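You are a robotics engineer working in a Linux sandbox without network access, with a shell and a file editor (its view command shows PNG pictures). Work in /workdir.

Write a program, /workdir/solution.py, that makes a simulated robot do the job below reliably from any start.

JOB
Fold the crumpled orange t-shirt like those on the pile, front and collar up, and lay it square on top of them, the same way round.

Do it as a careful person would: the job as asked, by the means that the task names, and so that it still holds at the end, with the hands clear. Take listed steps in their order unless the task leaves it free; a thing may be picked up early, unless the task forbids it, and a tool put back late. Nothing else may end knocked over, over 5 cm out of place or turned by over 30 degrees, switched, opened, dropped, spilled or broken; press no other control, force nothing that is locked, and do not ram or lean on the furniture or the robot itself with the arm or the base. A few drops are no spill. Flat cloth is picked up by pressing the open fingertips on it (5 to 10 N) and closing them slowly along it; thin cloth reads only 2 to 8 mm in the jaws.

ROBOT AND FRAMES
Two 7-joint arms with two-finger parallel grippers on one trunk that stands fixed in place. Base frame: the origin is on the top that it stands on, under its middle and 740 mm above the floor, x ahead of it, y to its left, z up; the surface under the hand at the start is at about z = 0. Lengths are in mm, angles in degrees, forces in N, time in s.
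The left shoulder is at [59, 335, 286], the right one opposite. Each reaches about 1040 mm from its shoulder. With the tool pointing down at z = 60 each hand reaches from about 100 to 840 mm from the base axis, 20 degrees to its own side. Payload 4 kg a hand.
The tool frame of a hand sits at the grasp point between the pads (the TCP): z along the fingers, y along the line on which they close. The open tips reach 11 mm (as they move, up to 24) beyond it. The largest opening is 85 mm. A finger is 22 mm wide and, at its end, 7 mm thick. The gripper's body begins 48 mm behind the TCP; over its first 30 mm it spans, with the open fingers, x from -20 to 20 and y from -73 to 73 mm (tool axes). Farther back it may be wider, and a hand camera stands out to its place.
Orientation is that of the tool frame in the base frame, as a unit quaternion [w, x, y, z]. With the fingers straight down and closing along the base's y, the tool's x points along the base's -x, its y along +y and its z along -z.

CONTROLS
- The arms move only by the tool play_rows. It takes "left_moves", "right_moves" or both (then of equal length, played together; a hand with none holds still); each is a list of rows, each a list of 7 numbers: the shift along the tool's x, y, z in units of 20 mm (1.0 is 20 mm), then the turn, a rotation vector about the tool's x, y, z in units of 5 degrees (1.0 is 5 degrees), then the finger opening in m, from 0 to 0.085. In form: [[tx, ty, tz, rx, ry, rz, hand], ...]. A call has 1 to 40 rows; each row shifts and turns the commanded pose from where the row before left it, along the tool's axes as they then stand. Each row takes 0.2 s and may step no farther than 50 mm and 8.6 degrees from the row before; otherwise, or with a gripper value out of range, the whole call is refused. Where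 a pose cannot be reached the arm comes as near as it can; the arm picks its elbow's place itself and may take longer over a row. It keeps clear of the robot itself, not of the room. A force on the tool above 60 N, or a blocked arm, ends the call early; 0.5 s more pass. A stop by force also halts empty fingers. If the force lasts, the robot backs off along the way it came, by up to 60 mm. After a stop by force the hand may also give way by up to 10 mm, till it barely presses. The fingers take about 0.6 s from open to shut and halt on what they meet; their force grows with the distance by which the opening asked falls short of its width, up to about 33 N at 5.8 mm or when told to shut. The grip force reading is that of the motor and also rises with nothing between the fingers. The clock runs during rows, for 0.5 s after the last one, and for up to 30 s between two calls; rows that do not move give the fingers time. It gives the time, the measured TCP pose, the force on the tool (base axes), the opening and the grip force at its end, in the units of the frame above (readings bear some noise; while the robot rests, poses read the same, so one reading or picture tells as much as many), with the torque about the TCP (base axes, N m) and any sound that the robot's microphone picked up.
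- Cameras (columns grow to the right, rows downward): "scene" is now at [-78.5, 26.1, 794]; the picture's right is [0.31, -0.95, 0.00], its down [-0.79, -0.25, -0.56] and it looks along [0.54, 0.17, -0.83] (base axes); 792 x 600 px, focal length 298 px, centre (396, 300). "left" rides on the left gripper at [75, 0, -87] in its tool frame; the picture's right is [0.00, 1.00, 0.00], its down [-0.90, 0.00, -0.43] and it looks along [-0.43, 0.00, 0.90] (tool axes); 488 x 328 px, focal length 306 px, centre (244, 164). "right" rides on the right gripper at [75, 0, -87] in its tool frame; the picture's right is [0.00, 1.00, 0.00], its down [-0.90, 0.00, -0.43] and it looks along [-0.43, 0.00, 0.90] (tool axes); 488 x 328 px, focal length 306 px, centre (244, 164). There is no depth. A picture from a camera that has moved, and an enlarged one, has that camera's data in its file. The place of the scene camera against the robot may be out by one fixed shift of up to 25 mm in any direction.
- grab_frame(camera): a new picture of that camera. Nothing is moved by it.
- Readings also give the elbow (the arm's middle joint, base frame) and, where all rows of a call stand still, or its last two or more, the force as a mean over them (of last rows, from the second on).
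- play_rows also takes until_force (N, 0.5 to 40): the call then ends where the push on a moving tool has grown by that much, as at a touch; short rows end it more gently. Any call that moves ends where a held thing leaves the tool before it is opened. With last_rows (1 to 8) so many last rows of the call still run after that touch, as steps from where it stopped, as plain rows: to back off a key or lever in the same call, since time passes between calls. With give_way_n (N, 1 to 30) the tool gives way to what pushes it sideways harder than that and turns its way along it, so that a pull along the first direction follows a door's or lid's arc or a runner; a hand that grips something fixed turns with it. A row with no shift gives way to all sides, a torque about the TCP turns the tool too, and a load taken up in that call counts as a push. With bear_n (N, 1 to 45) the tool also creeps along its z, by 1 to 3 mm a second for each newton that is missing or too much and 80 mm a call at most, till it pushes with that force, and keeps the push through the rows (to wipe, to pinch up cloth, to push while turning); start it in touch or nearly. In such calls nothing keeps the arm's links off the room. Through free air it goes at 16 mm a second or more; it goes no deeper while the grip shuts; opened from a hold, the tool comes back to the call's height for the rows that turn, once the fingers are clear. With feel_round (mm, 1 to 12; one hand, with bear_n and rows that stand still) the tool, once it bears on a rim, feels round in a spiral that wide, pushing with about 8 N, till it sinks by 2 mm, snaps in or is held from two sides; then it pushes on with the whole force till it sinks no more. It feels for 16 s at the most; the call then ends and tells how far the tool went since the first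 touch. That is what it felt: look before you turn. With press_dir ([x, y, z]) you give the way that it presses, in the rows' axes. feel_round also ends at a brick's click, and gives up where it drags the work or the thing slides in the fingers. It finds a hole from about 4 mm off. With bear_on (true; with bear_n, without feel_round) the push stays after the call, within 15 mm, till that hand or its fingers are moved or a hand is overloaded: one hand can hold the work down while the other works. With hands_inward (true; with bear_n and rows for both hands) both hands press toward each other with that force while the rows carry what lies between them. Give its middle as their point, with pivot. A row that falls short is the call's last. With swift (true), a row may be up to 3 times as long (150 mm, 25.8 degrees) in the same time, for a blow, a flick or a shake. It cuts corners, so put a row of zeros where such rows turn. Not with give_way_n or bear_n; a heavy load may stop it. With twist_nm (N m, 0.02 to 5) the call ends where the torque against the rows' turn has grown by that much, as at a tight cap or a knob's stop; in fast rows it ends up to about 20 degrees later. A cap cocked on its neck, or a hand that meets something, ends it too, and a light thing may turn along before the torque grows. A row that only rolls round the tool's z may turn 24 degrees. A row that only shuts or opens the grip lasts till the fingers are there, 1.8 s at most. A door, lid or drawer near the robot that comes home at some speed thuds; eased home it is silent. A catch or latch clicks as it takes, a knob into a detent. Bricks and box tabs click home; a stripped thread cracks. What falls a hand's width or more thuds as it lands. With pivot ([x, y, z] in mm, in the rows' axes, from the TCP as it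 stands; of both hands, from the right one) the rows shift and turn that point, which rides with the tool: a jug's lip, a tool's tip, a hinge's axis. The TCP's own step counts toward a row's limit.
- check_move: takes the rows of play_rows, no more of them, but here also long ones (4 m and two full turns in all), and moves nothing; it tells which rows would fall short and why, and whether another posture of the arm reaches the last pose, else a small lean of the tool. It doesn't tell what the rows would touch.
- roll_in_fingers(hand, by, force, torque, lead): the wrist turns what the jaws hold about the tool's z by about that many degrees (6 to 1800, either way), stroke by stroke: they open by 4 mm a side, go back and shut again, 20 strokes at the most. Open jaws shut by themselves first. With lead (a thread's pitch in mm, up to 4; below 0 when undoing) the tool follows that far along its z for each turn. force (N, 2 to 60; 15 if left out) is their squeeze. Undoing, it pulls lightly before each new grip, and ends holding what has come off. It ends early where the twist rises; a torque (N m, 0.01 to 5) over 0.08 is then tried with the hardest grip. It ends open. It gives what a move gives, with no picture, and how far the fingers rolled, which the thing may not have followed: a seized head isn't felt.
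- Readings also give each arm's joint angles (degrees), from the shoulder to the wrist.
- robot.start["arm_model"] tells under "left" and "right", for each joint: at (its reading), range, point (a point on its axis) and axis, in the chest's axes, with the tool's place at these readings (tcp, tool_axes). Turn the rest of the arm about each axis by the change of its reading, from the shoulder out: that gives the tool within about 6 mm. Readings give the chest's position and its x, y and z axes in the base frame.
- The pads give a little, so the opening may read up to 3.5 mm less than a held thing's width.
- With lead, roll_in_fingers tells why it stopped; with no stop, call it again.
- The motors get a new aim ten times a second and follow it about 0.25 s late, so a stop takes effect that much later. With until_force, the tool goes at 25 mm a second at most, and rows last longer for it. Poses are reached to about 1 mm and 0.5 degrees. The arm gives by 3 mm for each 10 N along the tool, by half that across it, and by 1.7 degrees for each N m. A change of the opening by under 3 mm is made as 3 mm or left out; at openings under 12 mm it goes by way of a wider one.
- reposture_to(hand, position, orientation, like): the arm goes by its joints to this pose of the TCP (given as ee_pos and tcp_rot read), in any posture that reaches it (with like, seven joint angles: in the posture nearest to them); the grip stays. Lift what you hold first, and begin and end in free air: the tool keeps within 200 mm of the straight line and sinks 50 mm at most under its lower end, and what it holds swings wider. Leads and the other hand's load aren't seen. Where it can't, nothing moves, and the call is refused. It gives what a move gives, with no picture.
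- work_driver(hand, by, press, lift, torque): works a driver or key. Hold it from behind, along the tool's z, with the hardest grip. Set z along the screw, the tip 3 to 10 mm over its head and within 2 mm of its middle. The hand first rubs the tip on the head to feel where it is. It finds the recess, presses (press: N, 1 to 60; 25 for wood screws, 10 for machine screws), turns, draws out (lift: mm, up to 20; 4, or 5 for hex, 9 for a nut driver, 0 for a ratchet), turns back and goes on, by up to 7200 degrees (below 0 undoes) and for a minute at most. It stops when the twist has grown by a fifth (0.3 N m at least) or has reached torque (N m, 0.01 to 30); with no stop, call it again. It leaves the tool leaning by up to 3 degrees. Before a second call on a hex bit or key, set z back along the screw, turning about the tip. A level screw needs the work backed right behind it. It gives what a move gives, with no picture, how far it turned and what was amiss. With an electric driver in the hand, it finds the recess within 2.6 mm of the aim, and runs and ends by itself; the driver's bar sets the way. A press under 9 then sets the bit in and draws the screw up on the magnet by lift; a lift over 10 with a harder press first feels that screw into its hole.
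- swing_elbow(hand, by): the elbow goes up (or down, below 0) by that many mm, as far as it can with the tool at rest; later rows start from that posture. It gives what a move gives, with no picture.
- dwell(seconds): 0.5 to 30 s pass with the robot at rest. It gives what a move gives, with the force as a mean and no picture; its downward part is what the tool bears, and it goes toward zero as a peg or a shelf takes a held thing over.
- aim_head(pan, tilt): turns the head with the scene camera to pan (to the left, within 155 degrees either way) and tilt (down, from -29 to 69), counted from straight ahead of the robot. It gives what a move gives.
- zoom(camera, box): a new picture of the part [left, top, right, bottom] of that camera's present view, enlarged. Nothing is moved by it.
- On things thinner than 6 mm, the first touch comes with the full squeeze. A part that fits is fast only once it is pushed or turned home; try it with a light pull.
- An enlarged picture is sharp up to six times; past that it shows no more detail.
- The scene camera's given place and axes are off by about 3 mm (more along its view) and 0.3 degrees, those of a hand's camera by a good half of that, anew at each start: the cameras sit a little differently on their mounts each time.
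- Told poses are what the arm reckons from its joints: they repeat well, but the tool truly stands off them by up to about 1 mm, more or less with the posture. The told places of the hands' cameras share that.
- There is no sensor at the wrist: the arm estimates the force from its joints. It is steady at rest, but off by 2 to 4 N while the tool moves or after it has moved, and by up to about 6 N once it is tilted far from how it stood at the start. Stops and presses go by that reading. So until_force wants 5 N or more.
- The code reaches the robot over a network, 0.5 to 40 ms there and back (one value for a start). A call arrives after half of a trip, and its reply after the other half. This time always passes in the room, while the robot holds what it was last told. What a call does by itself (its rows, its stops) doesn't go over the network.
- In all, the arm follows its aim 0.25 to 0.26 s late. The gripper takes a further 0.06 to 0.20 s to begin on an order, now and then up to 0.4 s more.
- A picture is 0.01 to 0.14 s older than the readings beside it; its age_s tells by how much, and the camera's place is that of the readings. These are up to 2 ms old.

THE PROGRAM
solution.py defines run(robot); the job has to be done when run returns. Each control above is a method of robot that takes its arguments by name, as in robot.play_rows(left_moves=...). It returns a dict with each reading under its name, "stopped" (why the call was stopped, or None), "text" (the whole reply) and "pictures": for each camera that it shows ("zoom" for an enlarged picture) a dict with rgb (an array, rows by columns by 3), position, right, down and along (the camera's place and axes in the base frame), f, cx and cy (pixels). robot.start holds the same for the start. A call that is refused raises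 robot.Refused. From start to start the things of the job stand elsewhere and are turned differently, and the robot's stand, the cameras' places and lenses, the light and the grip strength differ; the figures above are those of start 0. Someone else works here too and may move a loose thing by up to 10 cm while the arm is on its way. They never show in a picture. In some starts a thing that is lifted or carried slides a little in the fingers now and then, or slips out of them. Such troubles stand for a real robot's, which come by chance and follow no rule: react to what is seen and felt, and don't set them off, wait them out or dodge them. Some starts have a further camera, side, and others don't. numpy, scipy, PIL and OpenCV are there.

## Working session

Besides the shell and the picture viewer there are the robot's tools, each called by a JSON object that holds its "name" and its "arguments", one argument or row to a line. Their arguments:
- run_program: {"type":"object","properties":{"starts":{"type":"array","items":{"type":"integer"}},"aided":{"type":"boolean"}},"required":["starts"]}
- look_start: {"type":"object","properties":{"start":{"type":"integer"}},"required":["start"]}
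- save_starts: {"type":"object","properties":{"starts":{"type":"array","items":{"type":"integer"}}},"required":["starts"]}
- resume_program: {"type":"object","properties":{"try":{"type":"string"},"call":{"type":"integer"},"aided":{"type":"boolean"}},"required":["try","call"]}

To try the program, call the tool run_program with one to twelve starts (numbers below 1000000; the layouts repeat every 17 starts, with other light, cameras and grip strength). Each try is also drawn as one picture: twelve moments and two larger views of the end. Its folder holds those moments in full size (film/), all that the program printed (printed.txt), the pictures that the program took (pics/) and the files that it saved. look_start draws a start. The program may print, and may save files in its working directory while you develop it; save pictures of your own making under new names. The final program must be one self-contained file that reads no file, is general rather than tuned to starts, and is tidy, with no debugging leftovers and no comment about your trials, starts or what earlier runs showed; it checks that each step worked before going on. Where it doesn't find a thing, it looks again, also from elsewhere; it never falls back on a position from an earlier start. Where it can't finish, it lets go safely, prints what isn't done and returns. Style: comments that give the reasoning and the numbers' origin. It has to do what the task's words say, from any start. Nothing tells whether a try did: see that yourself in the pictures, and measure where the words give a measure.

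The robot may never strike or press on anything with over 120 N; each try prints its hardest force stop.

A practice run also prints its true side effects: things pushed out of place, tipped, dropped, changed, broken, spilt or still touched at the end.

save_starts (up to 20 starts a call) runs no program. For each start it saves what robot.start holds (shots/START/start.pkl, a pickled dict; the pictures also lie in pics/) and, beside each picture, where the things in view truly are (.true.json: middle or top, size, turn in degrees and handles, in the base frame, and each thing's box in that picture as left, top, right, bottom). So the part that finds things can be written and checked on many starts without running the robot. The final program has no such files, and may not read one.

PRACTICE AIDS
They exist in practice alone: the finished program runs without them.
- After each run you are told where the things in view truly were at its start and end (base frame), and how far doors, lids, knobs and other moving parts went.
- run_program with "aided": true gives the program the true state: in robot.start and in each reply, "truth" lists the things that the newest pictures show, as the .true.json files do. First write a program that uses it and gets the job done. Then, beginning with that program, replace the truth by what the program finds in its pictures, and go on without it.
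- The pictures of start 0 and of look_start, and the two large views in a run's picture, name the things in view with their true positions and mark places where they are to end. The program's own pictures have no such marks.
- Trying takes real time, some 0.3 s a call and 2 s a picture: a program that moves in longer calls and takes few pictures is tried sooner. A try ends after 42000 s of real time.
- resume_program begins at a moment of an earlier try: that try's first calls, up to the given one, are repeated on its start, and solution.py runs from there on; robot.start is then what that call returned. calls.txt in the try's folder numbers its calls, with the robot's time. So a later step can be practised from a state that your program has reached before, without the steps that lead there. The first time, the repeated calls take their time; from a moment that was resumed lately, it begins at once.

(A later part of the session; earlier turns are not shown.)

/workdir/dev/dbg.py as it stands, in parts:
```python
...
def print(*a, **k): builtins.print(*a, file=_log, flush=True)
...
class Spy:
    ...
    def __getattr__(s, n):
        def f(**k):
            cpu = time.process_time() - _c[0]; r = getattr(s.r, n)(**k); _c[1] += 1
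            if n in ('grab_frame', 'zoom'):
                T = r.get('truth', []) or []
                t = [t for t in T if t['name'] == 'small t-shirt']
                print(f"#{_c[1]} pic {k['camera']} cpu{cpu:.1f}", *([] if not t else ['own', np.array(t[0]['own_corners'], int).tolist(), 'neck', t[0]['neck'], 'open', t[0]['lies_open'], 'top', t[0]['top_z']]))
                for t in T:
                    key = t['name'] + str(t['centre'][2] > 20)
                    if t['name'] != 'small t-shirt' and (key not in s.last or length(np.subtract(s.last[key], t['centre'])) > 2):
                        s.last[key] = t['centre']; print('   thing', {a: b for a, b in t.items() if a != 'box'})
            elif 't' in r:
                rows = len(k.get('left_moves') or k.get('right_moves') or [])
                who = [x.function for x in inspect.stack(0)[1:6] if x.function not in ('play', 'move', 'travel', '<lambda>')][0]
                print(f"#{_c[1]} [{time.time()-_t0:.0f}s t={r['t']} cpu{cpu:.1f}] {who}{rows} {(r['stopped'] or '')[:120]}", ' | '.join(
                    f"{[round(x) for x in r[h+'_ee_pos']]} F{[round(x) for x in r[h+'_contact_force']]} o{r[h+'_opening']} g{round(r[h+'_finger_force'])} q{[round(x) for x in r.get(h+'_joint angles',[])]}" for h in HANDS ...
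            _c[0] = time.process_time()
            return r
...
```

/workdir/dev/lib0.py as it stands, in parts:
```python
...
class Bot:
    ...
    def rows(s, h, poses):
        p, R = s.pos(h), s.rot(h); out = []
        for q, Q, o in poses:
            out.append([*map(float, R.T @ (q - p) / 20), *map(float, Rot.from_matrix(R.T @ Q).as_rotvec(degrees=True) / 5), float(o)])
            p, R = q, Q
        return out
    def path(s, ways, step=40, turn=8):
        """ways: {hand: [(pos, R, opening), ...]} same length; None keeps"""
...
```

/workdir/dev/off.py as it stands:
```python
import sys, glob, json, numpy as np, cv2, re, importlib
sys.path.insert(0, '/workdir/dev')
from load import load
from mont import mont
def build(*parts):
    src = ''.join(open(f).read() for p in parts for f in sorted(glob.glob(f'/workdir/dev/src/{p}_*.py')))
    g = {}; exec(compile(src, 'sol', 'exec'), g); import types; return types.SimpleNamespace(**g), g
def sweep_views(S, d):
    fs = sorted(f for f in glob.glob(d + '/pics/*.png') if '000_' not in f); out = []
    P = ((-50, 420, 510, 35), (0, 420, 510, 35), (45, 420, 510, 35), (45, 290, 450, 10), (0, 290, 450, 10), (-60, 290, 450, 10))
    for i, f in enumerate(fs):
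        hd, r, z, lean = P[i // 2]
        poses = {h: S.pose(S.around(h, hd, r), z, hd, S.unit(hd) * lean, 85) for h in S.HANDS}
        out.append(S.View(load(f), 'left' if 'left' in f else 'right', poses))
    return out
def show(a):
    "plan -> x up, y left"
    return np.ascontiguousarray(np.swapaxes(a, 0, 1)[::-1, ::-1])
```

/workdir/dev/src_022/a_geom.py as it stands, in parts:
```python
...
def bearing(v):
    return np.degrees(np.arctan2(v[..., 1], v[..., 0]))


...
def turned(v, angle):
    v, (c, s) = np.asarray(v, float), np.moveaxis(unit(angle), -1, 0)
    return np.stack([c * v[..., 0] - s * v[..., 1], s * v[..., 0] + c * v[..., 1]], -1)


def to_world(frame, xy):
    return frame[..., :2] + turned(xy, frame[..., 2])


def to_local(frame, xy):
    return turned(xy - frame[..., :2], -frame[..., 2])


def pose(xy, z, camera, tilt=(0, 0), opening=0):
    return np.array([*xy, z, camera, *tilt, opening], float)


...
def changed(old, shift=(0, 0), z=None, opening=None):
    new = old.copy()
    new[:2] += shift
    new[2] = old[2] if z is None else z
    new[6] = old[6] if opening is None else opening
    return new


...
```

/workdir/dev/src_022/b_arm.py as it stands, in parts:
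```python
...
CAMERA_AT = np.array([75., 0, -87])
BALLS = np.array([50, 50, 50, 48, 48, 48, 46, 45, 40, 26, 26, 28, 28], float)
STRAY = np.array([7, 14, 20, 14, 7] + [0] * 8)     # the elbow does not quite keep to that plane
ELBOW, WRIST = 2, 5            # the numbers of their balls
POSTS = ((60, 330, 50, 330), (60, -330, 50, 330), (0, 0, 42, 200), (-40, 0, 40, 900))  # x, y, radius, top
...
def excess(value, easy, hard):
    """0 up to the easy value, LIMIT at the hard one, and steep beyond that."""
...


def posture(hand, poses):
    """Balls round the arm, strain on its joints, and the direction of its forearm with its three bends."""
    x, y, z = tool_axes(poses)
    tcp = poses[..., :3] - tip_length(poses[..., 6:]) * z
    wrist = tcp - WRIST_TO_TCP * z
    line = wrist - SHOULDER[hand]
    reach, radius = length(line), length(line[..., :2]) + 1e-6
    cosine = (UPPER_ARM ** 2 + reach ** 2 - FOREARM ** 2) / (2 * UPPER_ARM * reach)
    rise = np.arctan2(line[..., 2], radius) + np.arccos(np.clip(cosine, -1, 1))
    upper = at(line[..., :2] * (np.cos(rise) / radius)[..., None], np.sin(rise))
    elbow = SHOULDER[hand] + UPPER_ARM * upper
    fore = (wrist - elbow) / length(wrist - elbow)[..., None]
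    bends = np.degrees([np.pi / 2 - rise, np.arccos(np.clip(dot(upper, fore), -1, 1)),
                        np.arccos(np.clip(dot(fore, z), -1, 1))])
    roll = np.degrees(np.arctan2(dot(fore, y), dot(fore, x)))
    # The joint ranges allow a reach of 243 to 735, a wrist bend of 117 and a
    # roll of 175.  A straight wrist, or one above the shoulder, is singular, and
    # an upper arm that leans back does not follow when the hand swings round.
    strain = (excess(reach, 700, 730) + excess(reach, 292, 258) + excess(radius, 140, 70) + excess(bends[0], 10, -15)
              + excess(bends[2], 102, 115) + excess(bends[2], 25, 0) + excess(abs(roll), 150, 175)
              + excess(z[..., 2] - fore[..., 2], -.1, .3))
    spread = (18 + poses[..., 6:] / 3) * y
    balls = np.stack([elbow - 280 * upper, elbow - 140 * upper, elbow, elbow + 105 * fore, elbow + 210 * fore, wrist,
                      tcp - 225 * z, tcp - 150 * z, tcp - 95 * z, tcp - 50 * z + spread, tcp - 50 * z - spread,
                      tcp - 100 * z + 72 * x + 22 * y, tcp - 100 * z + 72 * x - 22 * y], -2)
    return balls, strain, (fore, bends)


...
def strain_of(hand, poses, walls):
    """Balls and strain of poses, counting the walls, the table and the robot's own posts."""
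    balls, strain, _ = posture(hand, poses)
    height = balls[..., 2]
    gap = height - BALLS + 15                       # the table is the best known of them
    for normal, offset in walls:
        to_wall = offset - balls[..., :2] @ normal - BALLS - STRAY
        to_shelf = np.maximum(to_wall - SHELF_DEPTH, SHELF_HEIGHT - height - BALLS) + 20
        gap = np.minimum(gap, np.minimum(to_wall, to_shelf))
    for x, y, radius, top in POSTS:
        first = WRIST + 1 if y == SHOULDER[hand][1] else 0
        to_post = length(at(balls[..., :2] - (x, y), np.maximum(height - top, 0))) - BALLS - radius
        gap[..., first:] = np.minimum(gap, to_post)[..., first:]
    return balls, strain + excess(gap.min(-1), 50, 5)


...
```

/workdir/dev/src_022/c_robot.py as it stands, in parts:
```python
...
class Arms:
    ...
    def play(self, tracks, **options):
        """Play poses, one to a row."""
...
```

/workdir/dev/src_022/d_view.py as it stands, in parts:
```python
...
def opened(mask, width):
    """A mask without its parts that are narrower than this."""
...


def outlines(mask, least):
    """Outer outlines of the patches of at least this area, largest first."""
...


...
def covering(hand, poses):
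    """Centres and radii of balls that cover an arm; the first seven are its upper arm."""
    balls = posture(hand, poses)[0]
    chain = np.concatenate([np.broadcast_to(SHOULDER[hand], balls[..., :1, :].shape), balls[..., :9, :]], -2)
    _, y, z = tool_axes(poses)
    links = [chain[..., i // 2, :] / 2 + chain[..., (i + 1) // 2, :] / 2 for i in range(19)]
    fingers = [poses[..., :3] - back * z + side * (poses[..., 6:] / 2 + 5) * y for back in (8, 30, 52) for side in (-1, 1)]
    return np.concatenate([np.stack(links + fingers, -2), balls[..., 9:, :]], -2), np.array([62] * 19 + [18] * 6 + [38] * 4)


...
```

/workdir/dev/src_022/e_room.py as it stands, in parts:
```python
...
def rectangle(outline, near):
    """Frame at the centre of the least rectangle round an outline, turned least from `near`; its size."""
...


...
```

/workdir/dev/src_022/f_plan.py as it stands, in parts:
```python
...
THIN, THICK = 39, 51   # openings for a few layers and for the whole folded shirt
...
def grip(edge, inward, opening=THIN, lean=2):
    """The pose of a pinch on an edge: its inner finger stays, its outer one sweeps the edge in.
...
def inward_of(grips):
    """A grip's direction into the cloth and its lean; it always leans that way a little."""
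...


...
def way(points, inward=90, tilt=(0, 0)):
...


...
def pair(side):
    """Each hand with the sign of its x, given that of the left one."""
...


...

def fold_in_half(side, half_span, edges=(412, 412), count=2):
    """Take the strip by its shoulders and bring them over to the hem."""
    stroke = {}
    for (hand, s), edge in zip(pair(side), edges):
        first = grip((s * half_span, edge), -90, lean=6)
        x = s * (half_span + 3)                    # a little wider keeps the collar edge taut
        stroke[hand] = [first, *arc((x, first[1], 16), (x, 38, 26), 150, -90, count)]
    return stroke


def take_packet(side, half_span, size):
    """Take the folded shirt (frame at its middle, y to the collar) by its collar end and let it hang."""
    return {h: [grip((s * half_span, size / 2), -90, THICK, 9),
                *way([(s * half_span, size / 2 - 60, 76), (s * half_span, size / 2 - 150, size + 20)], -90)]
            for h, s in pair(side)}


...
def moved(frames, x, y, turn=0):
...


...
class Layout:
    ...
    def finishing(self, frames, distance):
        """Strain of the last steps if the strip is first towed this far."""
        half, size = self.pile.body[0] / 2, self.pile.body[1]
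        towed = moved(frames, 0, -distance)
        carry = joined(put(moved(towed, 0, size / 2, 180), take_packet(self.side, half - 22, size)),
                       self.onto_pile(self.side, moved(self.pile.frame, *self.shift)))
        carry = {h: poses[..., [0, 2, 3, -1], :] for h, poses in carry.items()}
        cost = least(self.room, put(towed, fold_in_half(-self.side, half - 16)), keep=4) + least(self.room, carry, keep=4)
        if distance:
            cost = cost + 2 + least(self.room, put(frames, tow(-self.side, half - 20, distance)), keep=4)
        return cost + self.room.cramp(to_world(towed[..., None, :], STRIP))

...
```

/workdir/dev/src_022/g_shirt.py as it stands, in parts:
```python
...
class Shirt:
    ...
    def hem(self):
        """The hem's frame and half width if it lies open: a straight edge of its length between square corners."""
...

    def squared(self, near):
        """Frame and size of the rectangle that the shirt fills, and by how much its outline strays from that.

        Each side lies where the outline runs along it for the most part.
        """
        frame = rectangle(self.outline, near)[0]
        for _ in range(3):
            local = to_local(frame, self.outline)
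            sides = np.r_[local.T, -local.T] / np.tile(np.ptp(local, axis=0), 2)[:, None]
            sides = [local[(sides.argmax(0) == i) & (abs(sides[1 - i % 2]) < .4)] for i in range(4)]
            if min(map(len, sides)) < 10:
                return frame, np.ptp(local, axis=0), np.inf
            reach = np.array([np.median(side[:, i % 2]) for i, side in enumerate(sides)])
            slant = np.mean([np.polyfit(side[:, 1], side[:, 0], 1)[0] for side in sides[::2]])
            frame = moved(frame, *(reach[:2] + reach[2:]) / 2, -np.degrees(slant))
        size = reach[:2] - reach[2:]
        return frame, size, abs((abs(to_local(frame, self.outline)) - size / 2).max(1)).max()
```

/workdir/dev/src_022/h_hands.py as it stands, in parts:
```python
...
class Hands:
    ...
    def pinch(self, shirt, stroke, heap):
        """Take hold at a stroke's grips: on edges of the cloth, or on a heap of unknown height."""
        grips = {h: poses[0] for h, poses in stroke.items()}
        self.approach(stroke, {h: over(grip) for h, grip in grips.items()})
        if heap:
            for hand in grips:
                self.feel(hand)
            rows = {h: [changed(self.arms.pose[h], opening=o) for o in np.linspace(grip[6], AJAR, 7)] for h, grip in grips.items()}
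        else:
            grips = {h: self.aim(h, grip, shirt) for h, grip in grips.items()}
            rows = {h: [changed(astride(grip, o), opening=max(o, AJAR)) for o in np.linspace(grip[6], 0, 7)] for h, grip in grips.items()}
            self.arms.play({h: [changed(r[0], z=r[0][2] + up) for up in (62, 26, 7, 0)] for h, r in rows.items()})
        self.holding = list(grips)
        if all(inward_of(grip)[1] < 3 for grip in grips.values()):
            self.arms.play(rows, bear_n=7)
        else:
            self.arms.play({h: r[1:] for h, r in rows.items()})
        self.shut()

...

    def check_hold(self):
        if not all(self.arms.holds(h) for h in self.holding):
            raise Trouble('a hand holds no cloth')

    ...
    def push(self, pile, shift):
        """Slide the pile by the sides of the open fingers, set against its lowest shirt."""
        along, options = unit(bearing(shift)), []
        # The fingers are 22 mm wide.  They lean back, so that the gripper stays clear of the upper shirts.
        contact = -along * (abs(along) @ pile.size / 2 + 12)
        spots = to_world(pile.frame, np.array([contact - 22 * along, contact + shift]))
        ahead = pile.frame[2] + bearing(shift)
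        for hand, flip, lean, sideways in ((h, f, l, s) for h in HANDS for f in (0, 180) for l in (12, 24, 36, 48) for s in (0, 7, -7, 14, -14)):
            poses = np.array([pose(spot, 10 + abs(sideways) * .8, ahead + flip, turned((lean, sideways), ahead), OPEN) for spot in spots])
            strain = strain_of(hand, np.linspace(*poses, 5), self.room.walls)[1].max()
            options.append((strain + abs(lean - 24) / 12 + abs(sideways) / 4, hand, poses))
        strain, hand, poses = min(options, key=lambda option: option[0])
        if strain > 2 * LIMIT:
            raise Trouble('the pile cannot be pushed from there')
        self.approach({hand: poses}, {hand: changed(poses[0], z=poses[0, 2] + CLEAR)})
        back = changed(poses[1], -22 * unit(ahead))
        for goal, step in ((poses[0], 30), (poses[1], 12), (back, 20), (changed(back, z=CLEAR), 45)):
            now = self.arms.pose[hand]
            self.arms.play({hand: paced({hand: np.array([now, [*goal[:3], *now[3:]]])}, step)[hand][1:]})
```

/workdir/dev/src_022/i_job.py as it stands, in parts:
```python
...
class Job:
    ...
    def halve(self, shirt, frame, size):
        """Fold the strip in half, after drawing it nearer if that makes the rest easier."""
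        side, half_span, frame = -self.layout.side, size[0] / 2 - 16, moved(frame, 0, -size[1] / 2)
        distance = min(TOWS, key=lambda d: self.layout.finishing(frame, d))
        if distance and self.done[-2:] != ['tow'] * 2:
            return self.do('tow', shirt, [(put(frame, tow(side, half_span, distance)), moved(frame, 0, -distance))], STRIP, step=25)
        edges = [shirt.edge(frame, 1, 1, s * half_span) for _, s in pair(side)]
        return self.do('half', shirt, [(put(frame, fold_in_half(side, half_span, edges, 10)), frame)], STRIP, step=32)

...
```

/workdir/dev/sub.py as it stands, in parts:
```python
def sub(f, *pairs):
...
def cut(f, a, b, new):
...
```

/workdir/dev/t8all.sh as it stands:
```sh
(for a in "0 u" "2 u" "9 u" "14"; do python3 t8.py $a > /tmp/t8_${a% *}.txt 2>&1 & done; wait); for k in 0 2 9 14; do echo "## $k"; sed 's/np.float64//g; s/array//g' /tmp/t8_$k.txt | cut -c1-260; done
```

```bash
cd /workdir/dev; cat meas.py; ls keep/0/pics | head -20; python3 meas.py 022 "side tow half stack" 2>&1 | head -120
```

```text
"""meas.py run: packets' outlines in their own frame"""
from off import *
S, g = build('[a-i]'); np.set_printoptions(precision=0, suppress=True, linewidth=250); ims = []
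for d in sorted(glob.glob(f'/workdir/runs/{sys.argv[1]}*_start*')):
    L = open(d + '/log.txt').read().split('== step after call ')[1:]
    sh = sorted(int(re.findall(r'shirt_(\d+)', f)[0]) for f in glob.glob(d + '/shirt_*.txt'))
    for i, blk in enumerate(L):
        c0 = int(blk.split()[0]); s = [k for k in sh if c0 < k]; done = re.findall(r"'(\w+)'", blk.split('\n')[0]); m = re.search(r'squared \[array\(\[(.*?)\]', blk)
        if not s or not m or done[-1] not in sys.argv[2].split(): continue
        T = object.__new__(S.Shirt); T.trace(np.loadtxt(f'{d}/shirt_{s[0]}.txt').reshape(-1, 2))
        fr, size = T.squared(float(m[1].split(',')[2]))[:2]; loc = S.to_local(fr, T.outline); off = (abs(loc) - size / 2).max(1)
        print(d[14:], i, done[-1], size, 'full', np.ptp(loc, axis=0), 'out', np.r_[loc.max(0), -loc.min(0)] - np.tile(size / 2, 2), 'in', round(-off.min()), 'fill', round(S.area(np.clip(loc, -size / 2, size / 2)) / size.prod(), 3))
        im = np.zeros((500 if size[1] > 300 else 280, 260, 3), 'u1'); px = lambda p: np.rint(p * (1, -1) + (130, len(im) / 2)).astype('i4')
        cv2.polylines(im, [px(S.box(size[0] / 2, -size[1] / 2, size[1] / 2))], True, (90, 90, 90)); cv2.polylines(im, [px(loc)], True, (0, 160, 255)); cv2.putText(im, f'{d[19:]} {i} {done[-1]}', (60, 140), 0, .45, (0, 255, 255), 1); ims.append(im)
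mont(ims, 'm.png', 7, 260, len(ims[0]))
000_left.json
000_left.png
000_right.json
000_right.png
000_scene.json
000_scene.png
007_left.json
007_left.png
008_right.json
008_right.png
011_left.json
011_left.png
012_right.json
012_right.png
014_left.json
014_left.png
015_right.json
015_right.png
018_left.json
018_left.png
022_start0 7 side [256. 422.] full [300. 447.] out [ 8. 13. 36. 12.] in 38 fill 0.948
022_start0 8 side [191. 428.] full [196. 444.] out [3. 9. 3. 8.] in 16 fill 0.979
022_start0 9 tow [191. 428.] full [196. 446.] out [4. 9. 2. 9.] in 15 fill 0.981
022_start0 10 tow [192. 422.] full [196. 438.] out [3. 7. 2. 9.] in 19 fill 0.978
022_start0 11 tow [190. 416.] full [197. 432.] out [4. 8. 3. 7.] in 23 fill 0.977
022_start1 7 side [252. 425.] full [290. 450.] out [ 8. 12. 29. 13.] in 31 fill 0.954
022_start1 8 side [190. 430.] full [196. 444.] out [3. 7. 3. 7.] in 15 fill 0.98
022_start1 9 tow [192. 427.] full [197. 437.] out [1. 8. 4. 2.] in 15 fill 0.98
022_start1 10 tow [194. 420.] full [202. 430.] out [4. 7. 5. 3.] in 17 fill 0.978
022_start1 11 tow [195. 414.] full [203. 425.] out [3. 7. 4. 4.] in 18 fill 0.976
022_start11 7 side [254. 420.] full [272. 440.] out [ 3. 13. 15.  7.] in 25 fill 0.958
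022_start11 8 side [173. 422.] full [186. 435.] out [7. 9. 5. 4.] in 12 fill 0.969
022_start11 9 half [187. 201.] full [193. 208.] out [2. 2. 4. 5.] in 9 fill 0.964
022_start11 10 stack [192. 209.] full [195. 220.] out [2. 9. 2. 2.] in 12 fill 0.967
022_start14 7 side [272. 417.] full [339. 454.] out [18. 16. 48. 21.] in 24 fill 0.935
022_start14 8 side [186. 432.] full [193. 445.] out [4. 8. 3. 5.] in 9 fill 0.984
022_start14 9 tow [185. 431.] full [194. 457.] out [ 3.  7.  5. 19.] in 10 fill 0.977
022_start14 10 tow [187. 432.] full [195. 446.] out [4. 7. 5. 8.] in 10 fill 0.978
022_start14 11 half [192. 206.] full [199. 218.] out [ 2.  2.  5. 10.] in 6 fill 0.98
022_start14 12 stack [188. 212.] full [192. 219.] out [2. 5. 2. 2.] in 12 fill 0.974
022_start19 6 side [251. 415.] full [282. 446.] out [ 7. 14. 24. 18.] in 23 fill 0.962
022_start19 7 side [182. 428.] full [187. 442.] out [2. 8. 2. 6.] in 11 fill 0.969
022_start19 8 half [190. 206.] full [193. 213.] out [2. 2. 1. 5.] in 6 fill 0.984
022_start19 9 stack [187. 208.] full [198. 220.] out [6. 8. 5. 3.] in 8 fill 0.974
022_start2 6 side [257. 423.] full [283. 447.] out [ 6. 14. 20. 10.] in 23 fill 0.96
022_start2 7 side [180. 431.] full [188. 444.] out [2. 9. 5. 4.] in 12 fill 0.972
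022_start2 8 side [182. 415.] full [190. 430.] out [ 2. 12.  6.  2.] in 15 fill 0.965
022_start2 9 half [183. 208.] full [193. 217.] out [4. 3. 6. 6.] in 10 fill 0.964
022_start2 10 stack [188. 207.] full [193. 220.] out [ 2. 11.  3.  2.] in 8 fill 0.976
022_start21 9 side [260. 418.] full [296. 437.] out [12.  6. 23. 13.] in 22 fill 0.956
022_start21 10 side [184. 423.] full [200. 436.] out [9. 9. 7. 4.] in 10 fill 0.981
022_start21 11 side [182. 422.] full [198. 433.] out [ 8. 10.  7.  1.] in 10 fill 0.982
022_start21 12 tow [184. 424.] full [193. 446.] out [ 3.  9.  6. 13.] in 11 fill 0.978
022_start29 8 side [259. 417.] full [298. 447.] out [11. 12. 28. 18.] in 26 fill 0.959
022_start29 9 side [187. 424.] full [192. 439.] out [3. 7. 2. 7.] in 16 fill 0.972
022_start29 10 tow [187. 423.] full [195. 436.] out [4. 5. 3. 7.] in 15 fill 0.972
022_start29 12 half [196. 205.] full [200. 218.] out [ 1.  3.  2. 10.] in 14 fill 0.963
022_start3 6 side [246. 415.] full [272. 443.] out [ 7. 11. 20. 17.] in 23 fill 0.964
022_start3 7 side [183. 419.] full [188. 440.] out [ 3.  8.  2. 13.] in 11 fill 0.984
022_start3 8 tow [184. 421.] full [189. 436.] out [3. 7. 2. 8.] in 12 fill 0.984
022_start3 9 tow [187. 415.] full [191. 433.] out [3. 9. 2. 9.] in 14 fill 0.979
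022_start3 10 tow [188. 413.] full [194. 430.] out [2. 7. 4. 9.] in 15 fill 0.982
022_start5 7 side [258. 419.] full [295. 437.] out [11. 10. 27.  8.] in 27 fill 0.961
022_start5 8 side [195. 424.] full [201. 437.] out [3. 7. 3. 6.] in 14 fill 0.977
022_start5 9 tow [195. 423.] full [200. 436.] out [3. 7. 2. 7.] in 14 fill 0.978
022_start5 10 half [220. 214.] full [240. 222.] out [14.  3.  6.  6.] in 22 fill 0.934
022_start6 7 side [264. 418.] full [293. 443.] out [ 6. 13. 22. 12.] in 25 fill 0.958
022_start6 8 side [183. 424.] full [192. 436.] out [4. 8. 4. 4.] in 9 fill 0.982
022_start6 9 tow [183. 424.] full [199. 445.] out [ 4.  8. 11. 13.] in 11 fill 0.98
022_start6 10 tow [184. 417.] full [200. 433.] out [ 4.  8. 11.  8.] in 11 fill 0.978
022_start6 11 tow [185. 410.] full [202. 431.] out [ 5.  8. 12. 12.] in 16 fill 0.972
022_start6 12 half [194. 210.] full [201. 237.] out [ 1.  3.  6. 24.] in 12 fill 0.967
022_start9 9 side [260. 421.] full [290. 442.] out [ 5. 13. 26.  7.] in 26 fill 0.954
022_start9 10 side [186. 427.] full [190. 438.] out [2. 9. 1. 2.] in 11 fill 0.974
022_start9 11 half [189. 202.] full [195. 211.] out [3. 2. 3. 7.] in 10 fill 0.967
022_start9 12 stack [190. 207.] full [194. 217.] out [4. 7. 1. 3.] in 14 fill 0.973
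```

```bash
cd /workdir/dev; cat > /tmp/ed.py <<'EOF'
import sys; sys.path.insert(0, '/workdir/dev')
from sub import sub, cut
sub('src/b_arm.py',
 "26, 26, 28, 28], float)", "26, 26, 28, 28, 18, 18], float)",
 "[0] * 8)     # the elbow", "[0] * 10)    # the elbow",
 "ELBOW, WRIST = 2, 5            # the numbers of their balls", "ELBOW, WRIST, FINGERS = 2, 5, 13       # the numbers of their balls",
 "excess(bends[0], 10, -15)", "excess(bends[0], 14, -8)",
 "    spread = (18 + poses[..., 6:] / 3) * y\n", "    knuckle, finger = (18 + poses[..., 6:] / 3) * y, (8 + poses[..., 6:] / 2) * y\n",
 "tcp - 50 * z + spread, tcp - 50 * z - spread,", "tcp - 50 * z + knuckle, tcp - 50 * z - knuckle,",
 "tcp - 100 * z + 72 * x - 22 * y], -2)", "tcp - 100 * z + 72 * x - 22 * y, tcp + finger, tcp - finger], -2)",
 "    gap = height - BALLS + 15                       # the table is the best known of them\n",
 "    gap = height - BALLS + 15                       # the table is the best known of them\n    gap[..., FINGERS:] = np.inf                     # and the fingers are meant to touch it\n")
sub('src/d_view.py', "balls[..., 9:, :]], -2), np.array(", "balls[..., 9:FINGERS, :]], -2), np.array(")
cut('src/f_plan.py', "def fold_in_half(", "def take_packet(", '''def fold_in_half(side, half_span, edges=(412, 412)):
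    """Take the strip by its shoulders and bring them over to the hem.

    The hands rise and sink at less than 45 degrees, so that they never pull at the half that stays.
    """
    stroke = {}
    for (hand, s), edge in zip(pair(side), edges):
        x = s * (half_span + 3)                    # a little wider keeps the collar edge taut
        stroke[hand] = [grip((s * half_span, edge), -90, lean=4), *way([(x, 200, 170), (x, 28, 26)], -90)]
    return stroke


''')
sub('src/f_plan.py', "fold_in_half(-self.side, half - 16)", "fold_in_half(-self.side, half - 20)")
cut('src/h_hands.py', "        if all(inward_of(grip)[1] < 3", "    def check_hold(", '''        if all(inward_of(grip)[1] < 6 for grip in grips.values()):
            self.arms.play(rows, bear_n=7)
        else:                                      # pressing on the folded shirt would keep the outer finger off the table
            self.arms.play({h: r[1:] for h, r in rows.items()})
        # The order to shut goes by itself: a row that only shuts lasts till the fingers are there.
        self.arms.play({h: [changed(self.arms.pose[h], opening=0)] for h in grips})
        self.check_hold()

''')
cut('src/h_hands.py', "        # The fingers are 22 mm wide.  They lean back", "        strain, hand, poses = min(options", '''        # The fingers are 22 mm wide.  They lean back a little and reach down as far as they may, so that both meet
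        # the lowest shirt and neither meets the one above it.
        contact = -along * (abs(along) @ pile.size / 2 + 12)
        spots = to_world(pile.frame, np.array([contact - 22 * along, contact + shift]))
        ahead = pile.frame[2] + bearing(shift)
        for hand, flip, lean, sideways in ((h, f, l, s) for h in HANDS for f in (0, 180) for l in (9, 20, 32) for s in range(-28, 29, 7)):
            z = max(9, 3 + np.sin(np.radians([lean, abs(sideways)])) @ (11, THIN / 2 + 7))
            poses = np.array([pose(spot, z, ahead + flip, turned((lean, sideways), ahead), THIN) for spot in spots])
            strain = strain_of(hand, np.linspace(*poses, 5), self.room.walls)[1].max()
            options.append((strain + (lean - 9) / 6 + abs(sideways) / 7, hand, poses))
''')
cut('src/g_shirt.py', "    def squared(", None, '''    def squared(self, near):
        """Frame and size of the rectangle that the shirt fills, and by how much its outline strays from that.

        Each side lies where the outline runs along it for the most part.  Whatever sticks out counts, but for
        slivers of light round an edge; the rounded corners and the neck's dip, a tenth of the outline, do not.
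        """
        outline = (outlines(opened(self.depth > 0, 8), 0) or [self.outline])[0]
        frame = rectangle(outline, near)[0]
        for _ in range(3):
            local = to_local(frame, self.outline)
            sides = np.r_[local.T, -local.T] / np.tile(np.ptp(local, axis=0), 2)[:, None]
            sides = [local[(sides.argmax(0) == i) & (abs(sides[1 - i % 2]) < .4)] for i in range(4)]
            if min(map(len, sides)) < 10:
                return frame, np.ptp(local, axis=0), np.inf
            reach = np.array([np.median(side[:, i % 2]) for i, side in enumerate(sides)])
            slant = np.mean([np.polyfit(side[:, 1], side[:, 0], 1)[0] for side in sides[::2]])
            frame = moved(frame, *(reach[:2] + reach[2:]) / 2, -np.degrees(slant))
        size = reach[:2] - reach[2:]
        beyond = (abs(to_local(frame, outline)) - size / 2).max(1)
        return frame, size, max(beyond.max(), -np.percentile(beyond, 10))
''')
sub('src/i_job.py', "size[0] / 2 - 16, moved(frame, 0, -size[1] / 2)", "size[0] / 2 - 20, moved(frame, 0, -size[1] / 2)", "fold_in_half(side, half_span, edges, 10)", "fold_in_half(side, half_span, edges)")
sub('off.py', "if '000_' not in f); out", "if '000_' not in f)[:12]; out")
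sub('meas.py', "'in', round(-off.min()),", "'in', round(-off.min()), 'p10', round(-np.percentile(off, 10)), 'stray', round(T.squared(fr[2])[2]),")
sub('dbg.py', "            cpu = time.process_time() - _c[0]; r = getattr(s.r, n)(**k); _c[1] += 1\n",
"""            cpu = time.process_time() - _c[0]
            try: r = getattr(s.r, n)(**k); _c[1] += 1
            except s.Refused as e: _c[1] += 1; print('REFUSED', n, k.get('hand'), str(e)[:300]); raise
""")
EOF
python3 /tmp/ed.py; python3 meas.py 022 "side tow half stack" 2>&1 | cut -c4-; grep -n "^ *[0-9]" ../runs/022_start9/calls.txt | head -3; tail -3 ../runs/022_start9/calls.txt; grep -c . ../runs/022_start9/calls.txt; grep "^#" ../runs/022_start9/log.txt | tail -1 | cut -c1-100
```

```text
_start0 7 side [256. 422.] full [300. 447.] out [ 8. 13. 36. 12.] in 38 p10 11 stray 39 fill 0.948
_start0 8 side [191. 428.] full [196. 444.] out [3. 9. 3. 8.] in 16 p10 3 stray 10 fill 0.979
_start0 9 tow [191. 428.] full [196. 446.] out [4. 9. 2. 9.] in 15 p10 3 stray 10 fill 0.981
_start0 10 tow [192. 422.] full [196. 438.] out [3. 7. 2. 9.] in 19 p10 2 stray 11 fill 0.978
_start0 11 tow [190. 416.] full [197. 432.] out [4. 8. 3. 7.] in 23 p10 3 stray 10 fill 0.977
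_start1 7 side [252. 425.] full [290. 450.] out [ 8. 12. 29. 13.] in 31 p10 8 stray 31 fill 0.954
_start1 8 side [190. 430.] full [196. 444.] out [3. 7. 3. 7.] in 15 p10 4 stray 9 fill 0.98
_start1 9 tow [192. 427.] full [197. 437.] out [1. 8. 4. 2.] in 15 p10 3 stray 9 fill 0.98
_start1 10 tow [194. 420.] full [202. 430.] out [4. 7. 5. 3.] in 17 p10 3 stray 10 fill 0.978
_start1 11 tow [195. 414.] full [203. 425.] out [3. 7. 4. 4.] in 18 p10 4 stray 10 fill 0.976
_start11 7 side [254. 420.] full [272. 440.] out [ 3. 13. 15.  7.] in 25 p10 9 stray 16 fill 0.958
_start11 8 side [173. 422.] full [186. 435.] out [7. 9. 5. 4.] in 12 p10 5 stray 10 fill 0.969
_start11 9 half [187. 201.] full [193. 208.] out [2. 2. 4. 5.] in 9 p10 5 stray 6 fill 0.964
_start11 10 stack [192. 209.] full [195. 220.] out [2. 9. 2. 2.] in 12 p10 4 stray 10 fill 0.967
_start14 7 side [273. 417.] full [339. 454.] out [18. 16. 48. 21.] in 24 p10 17 stray 51 fill 0.935
_start14 8 side [186. 432.] full [193. 445.] out [4. 8. 3. 5.] in 9 p10 3 stray 10 fill 0.984
_start14 9 tow [185. 431.] full [194. 457.] out [ 3.  7.  5. 19.] in 10 p10 4 stray 21 fill 0.977
_start14 10 tow [187. 432.] full [195. 446.] out [4. 7. 5. 8.] in 10 p10 4 stray 9 fill 0.978
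_start14 11 half [192. 206.] full [199. 218.] out [ 2.  2.  5. 10.] in 6 p10 3 stray 11 fill 0.98
_start14 12 stack [188. 212.] full [192. 219.] out [2. 5. 2. 2.] in 12 p10 4 stray 8 fill 0.974
_start19 6 side [251. 415.] full [282. 446.] out [ 7. 14. 24. 18.] in 23 p10 9 stray 26 fill 0.962
_start19 7 side [182. 428.] full [187. 442.] out [2. 8. 2. 6.] in 11 p10 5 stray 9 fill 0.969
_start19 8 half [190. 206.] full [193. 213.] out [2. 2. 1. 5.] in 6 p10 2 stray 7 fill 0.984
_start19 9 stack [187. 208.] full [198. 220.] out [6. 8. 5. 3.] in 8 p10 4 stray 9 fill 0.974
_start2 6 side [257. 423.] full [283. 447.] out [ 6. 14. 20. 10.] in 23 p10 9 stray 21 fill 0.96
_start2 7 side [180. 431.] full [188. 444.] out [2. 9. 5. 4.] in 12 p10 5 stray 10 fill 0.972
_start2 8 side [182. 415.] full [190. 430.] out [ 2. 12.  6.  2.] in 15 p10 7 stray 14 fill 0.965
_start2 9 half [183. 208.] full [193. 217.] out [4. 3. 6. 6.] in 10 p10 5 stray 7 fill 0.964
_start2 10 stack [188. 207.] full [193. 220.] out [ 2. 11.  3.  2.] in 8 p10 3 stray 11 fill 0.976
_start21 9 side [260. 418.] full [296. 437.] out [12.  6. 23. 13.] in 22 p10 11 stray 26 fill 0.956
_start21 10 side [184. 423.] full [200. 436.] out [9. 9. 7. 4.] in 10 p10 4 stray 11 fill 0.981
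_start21 11 side [182. 422.] full [198. 433.] out [ 8. 10.  7.  1.] in 10 p10 4 stray 11 fill 0.982
_start21 12 tow [184. 424.] full [193. 446.] out [ 3.  9.  6. 13.] in 11 p10 4 stray 14 fill 0.978
_start29 8 side [259. 417.] full [298. 446.] out [11. 12. 28. 17.] in 26 p10 10 stray 30 fill 0.959
_start29 9 side [187. 424.] full [192. 439.] out [3. 7. 2. 7.] in 16 p10 4 stray 9 fill 0.972
_start29 10 tow [187. 423.] full [195. 436.] out [4. 5. 3. 7.] in 15 p10 4 stray 8 fill 0.972
_start29 12 half [196. 205.] full [200. 218.] out [ 1.  3.  2. 10.] in 14 p10 7 stray 12 fill 0.963
_start3 6 side [246. 415.] full [272. 443.] out [ 7. 11. 20. 17.] in 23 p10 7 stray 21 fill 0.964
_start3 7 side [183. 419.] full [188. 440.] out [ 3.  8.  2. 13.] in 11 p10 3 stray 14 fill 0.984
_start3 8 tow [184. 421.] full [189. 436.] out [3. 7. 2. 8.] in 12 p10 2 stray 10 fill 0.984
_start3 9 tow [187. 415.] full [191. 433.] out [3. 9. 2. 9.] in 14 p10 3 stray 11 fill 0.979
_start3 10 tow [188. 413.] full [194. 430.] out [2. 7. 4. 9.] in 15 p10 2 stray 11 fill 0.982
_start5 7 side [258. 419.] full [295. 437.] out [11. 10. 27.  8.] in 27 p10 9 stray 29 fill 0.961
_start5 8 side [195. 424.] full [201. 437.] out [3. 7. 3. 6.] in 14 p10 4 stray 9 fill 0.977
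_start5 9 tow [195. 423.] full [200. 436.] out [3. 7. 2. 7.] in 14 p10 4 stray 8 fill 0.978
_start5 10 half [220. 214.] full [240. 222.] out [14.  3.  6.  6.] in 22 p10 10 stray 15 fill 0.934
_start6 7 side [264. 418.] full [293. 443.] out [ 6. 13. 22. 12.] in 25 p10 11 stray 23 fill 0.958
_start6 8 side [183. 424.] full [192. 436.] out [4. 8. 4. 4.] in 9 p10 4 stray 10 fill 0.982
_start6 9 tow [183. 424.] full [199. 445.] out [ 4.  8. 11. 13.] in 11 p10 3 stray 13 fill 0.98
_start6 10 tow [184. 417.] full [200. 433.] out [ 4.  8. 11.  8.] in 11 p10 4 stray 13 fill 0.978
_start6 11 tow [185. 410.] full [202. 431.] out [ 5.  8. 12. 12.] in 16 p10 7 stray 14 fill 0.972
_start6 12 half [195. 210.] full [201. 237.] out [ 1.  3.  6. 24.] in 12 p10 5 stray 15 fill 0.966
_start9 9 side [260. 421.] full [290. 442.] out [ 5. 13. 26.  7.] in 26 p10 10 stray 27 fill 0.954
_start9 10 side [186. 427.] full [190. 438.] out [2. 9. 1. 2.] in 11 p10 5 stray 9 fill 0.974
_start9 11 half [189. 202.] full [195. 211.] out [3. 2. 3. 7.] in 10 p10 4 stray 9 fill 0.967
_start9 12 stack [190. 207.] full [194. 217.] out [4. 7. 1. 3.] in 14 p10 4 stray 8 fill 0.973
1:1 1.7 s play_rows
2:2 9.7 s reposture_to
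3:3 17.1 s reposture_to
246 539.1 s zoom
247 539.1 s grab_frame
248 539.1 s zoom
248
#248 pic right cpu0.0 own [[157, -454, 52], [164, -551, 49], [101, -605, 52], [-15, -495, 54]] neck 
```

```bash
cd /workdir/dev; time ./t8all.sh
```

```text
## 0
{'frame': ([656., 484.,  46.]), 'size': ([199., 235.]), 'top': (35.0), 'body': ([195., 223.])} {'shift': ([0., 0.]), 'side': 1, 'flat': ([259.,  40., 324.]), 'drags': {'left': ([259., 530., 214.]), 'right': ([189.,  19., 306.])}, 'spread': ([175., 306., 250.])
   look [0.1, -0.2, 0.0, 0.0, 0.0]  wall 100(sweep) arm 175(look_at) lim 13(approachr6) err 0 repost 6
heap True rating 0.2 plans [0.0, 0.3, 0.3] t 50.1 -> 69.0 cpu 0.3  wall 146(release) arm 200(approach) lim 12(carryl6) err 0 repost 0
   look [0.0]  wall 158(look_at) arm 190(look_at) lim 21(look_atl6) err 0 repost 1
tip True rating 0.2 plans [0.0, 0.7, 0.3] t 74.9 -> 94.4 cpu 0.3  wall 146(release) arm 153(carry) lim 12(carryl6) err 0 repost 1
   look [0.1]  wall 158(look_at) arm 167(look_at) lim 18(look_atl6) err 0 repost 0
spread True rating 0.6 plans [0.0, 0.0, 0.4] t 96.7 -> 112.8 cpu 0.5  wall 138(pinch) arm 145(release) lim 9(releasel4) err 0 repost 0
   look [0.0]  wall 76(look_at) arm 138(look_at) lim 17(look_atl4) err 0 repost 0
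spread True rating 1.0 plans [0.0, 0.1, 0.3] t 115.3 -> 133.3 cpu 0.5  wall 80(approach) arm 184(release) lim 8(pinchl4) err 0 repost 0
   look [0.0]  wall 76(look_at) arm 152(look_at) lim 19(look_atl4) err 0 repost 1
hem False rating 113.5 plans [] t 138.8 -> 138.8 cpu 0.0 
   look [] 
hem False rating 113.5 plans [] t 138.8 -> 138.8 cpu 0.0 
   look [] 
hem True rating 1.8 plans [0.0, 0.8, 0.9] t 138.8 -> 159.1 cpu 0.4  wall 104(approach) arm 104(lead) lim 10(leadl4) err 0 repost 1
   look [0.2]  wall 200(look_at) arm 83(look_at) lim 17(look_atl6) err 0 repost 1
hem True rating 2.7 plans [3.9, 0.9, 0.9] t 165.4 -> 186.8 cpu 0.4  wall 195(carry) arm 38(approach) lim 9(leadl4) err 0 repost 0
   look [0.2]  wall 211(look_at) arm 86(look_at) lim 17(look_atl4) err 0 repost 2
side True rating 0.0 plans [0.0, 0.0] t 195.5 -> 217.4 cpu 0.4  wall 187(approach) arm 213(pinch) lim 25(approachl6) err 0 repost 2
   look [0.1]  wall 173(look_at) arm 243(look_at) lim 25(look_atl6) err 0 repost 0
side True rating 0.6 plans [0.1, 0.0] t 219.7 -> 232.2 cpu 0.3  wall 173(approach) arm 107(approach) lim 10(pinchl4) err 0 repost 0
   look [0.1]  wall 187(look_at) arm 176(look_at) lim 21(look_atl6) err 0 repost 1
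tow True rating 3.5 plans [4.4, 1.1] t 237.7 -> 263.9 cpu 0.4  wall 187(approach) arm 41(lead) lim 15(pinchl4) err 1 repost 3
   look [2.8]  wall 204(look_at) arm 44(look_at) lim 17(look_atr4) err 0 repost 1
half True rating 6.0 plans [6.1, 6.1, 80.7, 6.1, 6.1, 6.1, 6.1, 6.1, 35.2, 0.1] t 271.5 -> 294.2 cpu 0.7  wall 191(approach) arm 44(approach) lim 2(releasel7) err 0 repost 2
   look [0.6, 0.0]  wall 201(look_at) arm 58(look_at) lim 17(look_atl6) err 0 repost 1
stack True rating 11.9 plans [47.2, 1.1, 0.3, 0.1, 0.1] t 302.6 -> 326.7 cpu 0.5  wall 172(lead) arm 80(pinch) lim 4(pinchr4) err 0 repost 1
end 336.4 23.43030835 [655. 484.  46.]  wall 192(look_at) arm 119(look_at) lim 30(look_atl7) err 0 repost 2
## 2
{'frame': ([ 127., -553.,  -89.]), 'size': ([200., 236.]), 'top': (33.90317590935367), 'body': ([196., 224.])} {'shift': ([  0., 120.]), 'side': -1, 'flat': ([406., 124., 170.]), 'drags': {'left': ([406.,  89., 184.]), 'right': ([ 476., -394.,   10.])}, 'sprea
   look [0.2, 0.4, 0.2, 0.0, 0.0]  wall 100(look_at) arm 160(look_at) lim 8(feelr4) err 0 repost 4
heap True rating 0.5 plans [0.1, 1.8, 0.2] t 39.6 -> 62.9 cpu 0.4  wall 108(approach) arm 137(approach) lim 11(pinchr4) err 0 repost 1
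   look [0.5]  wall 98(look_at) arm 333(look_at) lim 21(look_atr6) err 0 repost 1
tip True rating 0.1 plans [0.4, 0.2, 0.1] t 69.2 -> 88.3 cpu 0.3  wall 98(approach) arm 311(carry) lim 13(carryr6) err 0 repost 1
   look [0.5]  wall 98(look_at) arm 345(look_at) lim 24(look_atr6) err 0 repost 1
spread True rating 2.7 plans [0.0, 1.3, 1.7] t 94.6 -> 116.2 cpu 0.6  wall 46(carry) arm 253(release) lim 3(releaser4) err 0 repost 1
   look [0.2]  wall 95(look_at) arm 130(look_at) lim 11(look_atr4) err 0 repost 0
spread True rating 2.8 plans [0.2, 1.5, 1.7] t 119.5 -> 140.5 cpu 0.5  wall 43(stretch) arm 150(approach) lim 4(releaser4) err 0 repost 1
   look [-0.2]  wall 95(look_at) arm 119(look_at) lim 11(look_atr4) err 0 repost 0
hem True rating 2.2 plans [0.0, 0.5, 0.3] t 143.4 -> 160.7 cpu 0.4  wall 75(pinch) arm 70(carry) lim 10(releasel4) err 0 repost 0
   look [0.0, 1.0]  wall 100(look_at) arm 55(look_at) lim 10(look_atl6) err 0 repost 2
hem True rating 2.7 plans [73.2, 1.2, 3.2, 0.3] t 170.9 -> 193.5 cpu 0.5  wall 59(release) arm 45(carry) lim 8(carryr7) err 0 repost 0
   look [0.0]  wall 59(look_at) arm 104(look_at) lim 13(look_atr6) err 0 repost 0
side True rating 3.2 plans [0.1, 1.3] t 196.4 -> 207.8 cpu 0.3  wall 92(approach) arm 77(pinch) lim 7(leadr4) err 0 repost 0
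   look [0.1]  wall 118(look_at) arm 206(look_at) lim 24(look_atl6) err 0 repost 1
side True rating 0.0 plans [0.0, 0.1] t 213.3 -> 232.4 cpu 0.3  wall 48(pinch) arm 209(approach) lim 16(releaser4) err 0 repost 2
   look [0.2]  wall 160(look_at) arm 180(look_at) lim 22(look_atr4) err 0 repost 0
half True rating 0.4 plans [1.1, 0.2] t 234.9 -> 250.7 cpu 0.3  wall 135(release) arm 43(pinch) lim 18(releasel4) err 0 repost 1
push [  0. 120.] [0.2, 0.0, 0.4, 0.2] 270.3  wall 50(look_at) arm 50(look_at) lim 12(pushr4) err 0 repost 1
   look [0.0]  wall 94(look_at) arm 226(look_at) lim 20(look_atr6) err 0 repost 0
stack True rating 3.2 plans [0.4, 0.0, 0.5, 0.3] t 272.2 -> 299.5 cpu 0.5  wall 55(approach) arm 46(lead) lim 13(pinchl4) err 0 repost 2
push [   0. -126.] [0.0, 0.0, 0.0] 317.6  wall 158(approach) arm 121(look_at) lim 16(pushr4) err 0 repost 2
end 320.7 27.648636368 [ 123. -555.  -89.]  wall 197(look_at) arm 123(look_at) lim 16(look_atr6) err 0 repost 0
## 9
{'frame': ([  80., -502.,  -89.]), 'size': ([202., 238.]), 'top': (31.628540659256778), 'body': ([198., 226.])} {'shift': ([  0., 200.]), 'side': -1, 'flat': ([364., 159., 170.]), 'drags': {'left': ([406.,  96., 184.]), 'right': ([ 455., -366.,   10.])}, 'spre
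   look [0.4, 1.1, 0.5, 0.0, 0.0]  wall 69(look_at) arm 102(look_at) lim 13(feelr4) err 0 repost 5
heap True rating 0.6 plans [2.0, 1.4, 0.2] t 43.8 -> 75.8 cpu 0.4  wall 82(approach) arm 93(approach) lim 12(carryr6) err 0 repost 3
   look [2.2]  wall 84(look_at) arm 280(look_at) lim 12(look_atl6) err 0 repost 2
tip True rating 0.1 plans [0.6, 0.1, 0.2] t 85.7 -> 107.8 cpu 0.3  wall 75(approach) arm 259(carry) lim 15(carryr6) err 0 repost 2
   look [0.5]  wall 86(look_at) arm 272(look_at) lim 13(look_atl6) err 0 repost 0
spread True rating 6.7 plans [0.2, 8.8, 13.7, 8.8, 183.9, -0.7] t 111.3 -> 132.0 cpu 0.7  wall 52(carry) arm 45(release) lim 7(carryl6) err 0 repost 1
   look [-1.6]  wall 80(look_at) arm 75(look_at) lim 15(look_atl6) err 0 repost 2
spread False rating 29.2 plans [] t 141.1 -> 141.1 cpu 0.1 
   look [] 
heap True rating 0.1 plans [0.2, 0.0, 0.2] t 141.1 -> 163.6 cpu 0.3  wall 81(approach) arm 226(approach) lim 16(carryr6) err 0 repost 1
   look [0.4]  wall 71(look_at) arm 269(look_at) lim 13(look_atl6) err 0 repost 1
tip True rating 0.1 plans [0.6, 0.1, 0.2] t 170.5 -> 189.6 cpu 0.3  wall 75(approach) arm 259(carry) lim 15(carryr6) err 0 repost 1
   look [0.5]  wall 86(look_at) arm 276(look_at) lim 13(look_atl6) err 0 repost 0
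spread True rating 6.7 plans [0.2, 8.8, 13.7, 8.8, 183.9, -0.7] t 193.1 -> 213.8 cpu 0.6  wall 52(carry) arm 48(release) lim 7(carryl6) err 0 repost 1
   look [-1.6]  wall 80(look_at) arm 75(look_at) lim 15(look_atl6) err 0 repost 2
spread False rating 29.2 plans [] t 222.9 -> 222.9 cpu 0.1 
   look [] 
heap True rating 0.1 plans [0.2, 0.2, 0.2] t 222.9 -> 245.2 cpu 0.3  wall 81(approach) arm 219(approach) lim 14(carryr6) err 0 repost 1
   look [0.4]  wall 71(look_at) arm 268(look_at) lim 13(look_atl6) err 0 repost 1
tip True rating 0.1 plans [0.6, 0.1, 0.2] t 252.1 -> 271.2 cpu 0.3  wall 75(approach) arm 259(carry) lim 15(carryr6) err 0 repost 1
   look [0.5]  wall 86(look_at) arm 275(look_at) lim 13(look_atl6) err 0 repost 0
spread True rating 6.7 plans [0.2, 8.8, 13.7, 8.8, 183.9, -0.7] t 274.7 -> 295.4 cpu 0.6  wall 52(carry) arm 48(release) lim 7(carryl6) err 0 repost 1
   look [-1.6]  wall 80(look_at) arm 75(look_at) lim 15(look_atl6) err 0 repost 2
spread False rating 29.2 plans [] t 304.5 -> 304.5 cpu 0.1 
   look [] 
heap True rating 0.1 plans [0.2, 0.0, 0.2] t 304.5 -> 326.8 cpu 0.3  wall 81(approach) arm 214(approach) lim 16(carryr6) err 0 repost 1
   look [0.4]  wall 71(look_at) arm 268(look_at) lim 13(look_atl6) err 0 repost 1
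tip True rating 0.1 plans [0.6, 0.1, 0.2] t 333.7 -> 352.8 cpu 0.3  wall 75(approach) arm 259(carry) lim 15(carryr6) err 0 repost 1
   look [0.5]  wall 86(look_at) arm 275(look_at) lim 13(look_atl6) err 0 repost 0
spread True rating 6.7 plans [0.2, 8.8, 13.7, 8.8, 183.9, -0.7] t 356.3 -> 377.0 cpu 0.6  wall 52(carry) arm 48(release) lim 7(carryl6) err 0 repost 1
   look [-1.6]  wall 80(look_at) arm 75(look_at) lim 15(look_atl6) err 0 repost 2
spread False rating 29.2 plans [] t 386.1 -> 386.1 cpu 0.1 
   look [] 
heap True rating 0.1 plans [0.2, 1.0, 0.2] t 386.1 -> 408.4 cpu 0.3  wall 81(approach) arm 219(approach) lim 18(approachl6) err 0 repost 1
   look [0.4]  wall 71(look_at) arm 264(look_at) lim 13(look_atl6) err 0 repost 1
tip True rating 0.1 plans [0.6, 0.1, 0.2] t 415.3 -> 434.4 cpu 0.3  wall 75(approach) arm 259(carry) lim 15(carryr6) err 0 repost 1
Not done: the shirt does not lie folded and square on the pile.
end 434.4 27.097266194 [  79. -505.  -89.] 
## 14
{'frame': ([619., 448.,  46.]), 'size': ([198., 235.]), 'top': (35.0), 'body': ([194., 223.])} {'shift': ([0., 0.]), 'side': 1, 'flat': ([245.,   5., 326.]), 'drags': {'left': ([266., 530., 204.]), 'right': ([154., -16., 306.])}, 'spread': ([175., 299., 240.])
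   look [0.1, -0.2, 0.0, 0.0, 0.0]  wall 100(sweep) arm 176(look_at) lim 13(approachr6) err 0 repost 6
heap True rating 0.8 plans [0.0, 0.4, 0.4] t 49.9 -> 68.6 cpu 0.3  wall 152(release) arm 146(approach) lim 13(carryl6) err 0 repost 0
   look [0.0]  wall 164(look_at) arm 105(look_at) lim 25(look_atl4) err 0 repost 0
tip True rating 0.8 plans [0.0, 1.8, 0.4] t 71.7 -> 87.8 cpu 0.3  wall 152(release) arm 142(approach) lim 12(carryl6) err 0 repost 0
   look [0.0]  wall 164(look_at) arm 108(look_at) lim 25(look_atl4) err 0 repost 0
spread True rating 0.6 plans [0.0, 0.0, 0.6] t 90.9 -> 107.2 cpu 0.6  wall 152(pinch) arm 119(release) lim 6(releasel4) err 0 repost 0
   look [0.0]  wall 131(look_at) arm 114(look_at) lim 15(look_atl4) err 0 repost 1
spread True rating 0.8 plans [0.0, 0.1, 0.2] t 112.7 -> 130.7 cpu 0.5  wall 134(approach) arm 166(release) lim 10(pinchl4) err 0 repost 0
   look [0.0]  wall 131(look_at) arm 128(look_at) lim 21(look_atl6) err 0 repost 1
hem False rating 110.0 plans [] t 136.2 -> 136.2 cpu 0.0 
   look [] 
hem False rating 110.0 plans [] t 136.2 -> 136.2 cpu 0.0 
   look [] 
hem True rating 2.7 plans [0.0, 1.5, 1.1] t 136.2 -> 156.7 cpu 0.4  wall 143(approach) arm 74(lead) lim 8(leadl4) err 0 repost 1
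   look [0.5]  wall 202(look_at) arm 103(look_at) lim 16(look_atl6) err 0 repost 1
side True rating 0.0 plans [0.0, 0.0] t 163.0 -> 176.5 cpu 0.3  wall 206(approach) arm 180(approach) lim 21(approachl6) err 0 repost 0
   look [0.0]  wall 170(look_at) arm 221(look_at) lim 26(look_atl6) err 0 repost 0
side True rating 1.0 plans [0.0, 0.3] t 178.6 -> 191.5 cpu 0.3  wall 171(approach) arm 152(approach) lim 9(pinchl4) err 0 repost 0
   look [0.0]  wall 191(look_at) arm 188(look_at) lim 20(look_atl6) err 0 repost 1
tow True rating 3.1 plans [8.0, 0.3, 0.9] t 196.6 -> 220.9 cpu 0.4  wall 190(approach) arm 42(release) lim 14(approachl6) err 0 repost 3
   look [3.8, 0.4]  wall 199(look_at) arm 46(look_at) lim 11(look_atl6) err 0 repost 1
half True rating 3.6 plans [0.4, 0.6] t 231.8 -> 247.2 cpu 0.3  wall 199(lead) arm 84(pinch) lim 9(releaser4) err 0 repost 1
   look [36.5, 0.0, 0.0]  wall 206(look_at) arm 65(look_at) lim 15(look_atr6) err 0 repost 1
stack True rating 5.4 plans [45.5, 0.9, 0.7, 0.2, 0.1] t 255.2 -> 278.7 cpu 0.5  wall 140(lead) arm 46(approach) lim 3(pinchr4) err 0 repost 1
end 284.4 20.59283027 [619. 448.  46.]  wall 159(look_at) arm 129(look_at) lim 12(look_atl6) err 0 repost 1
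real	0m50.941s
user	1m33.640s
sys	0m5.382s
```

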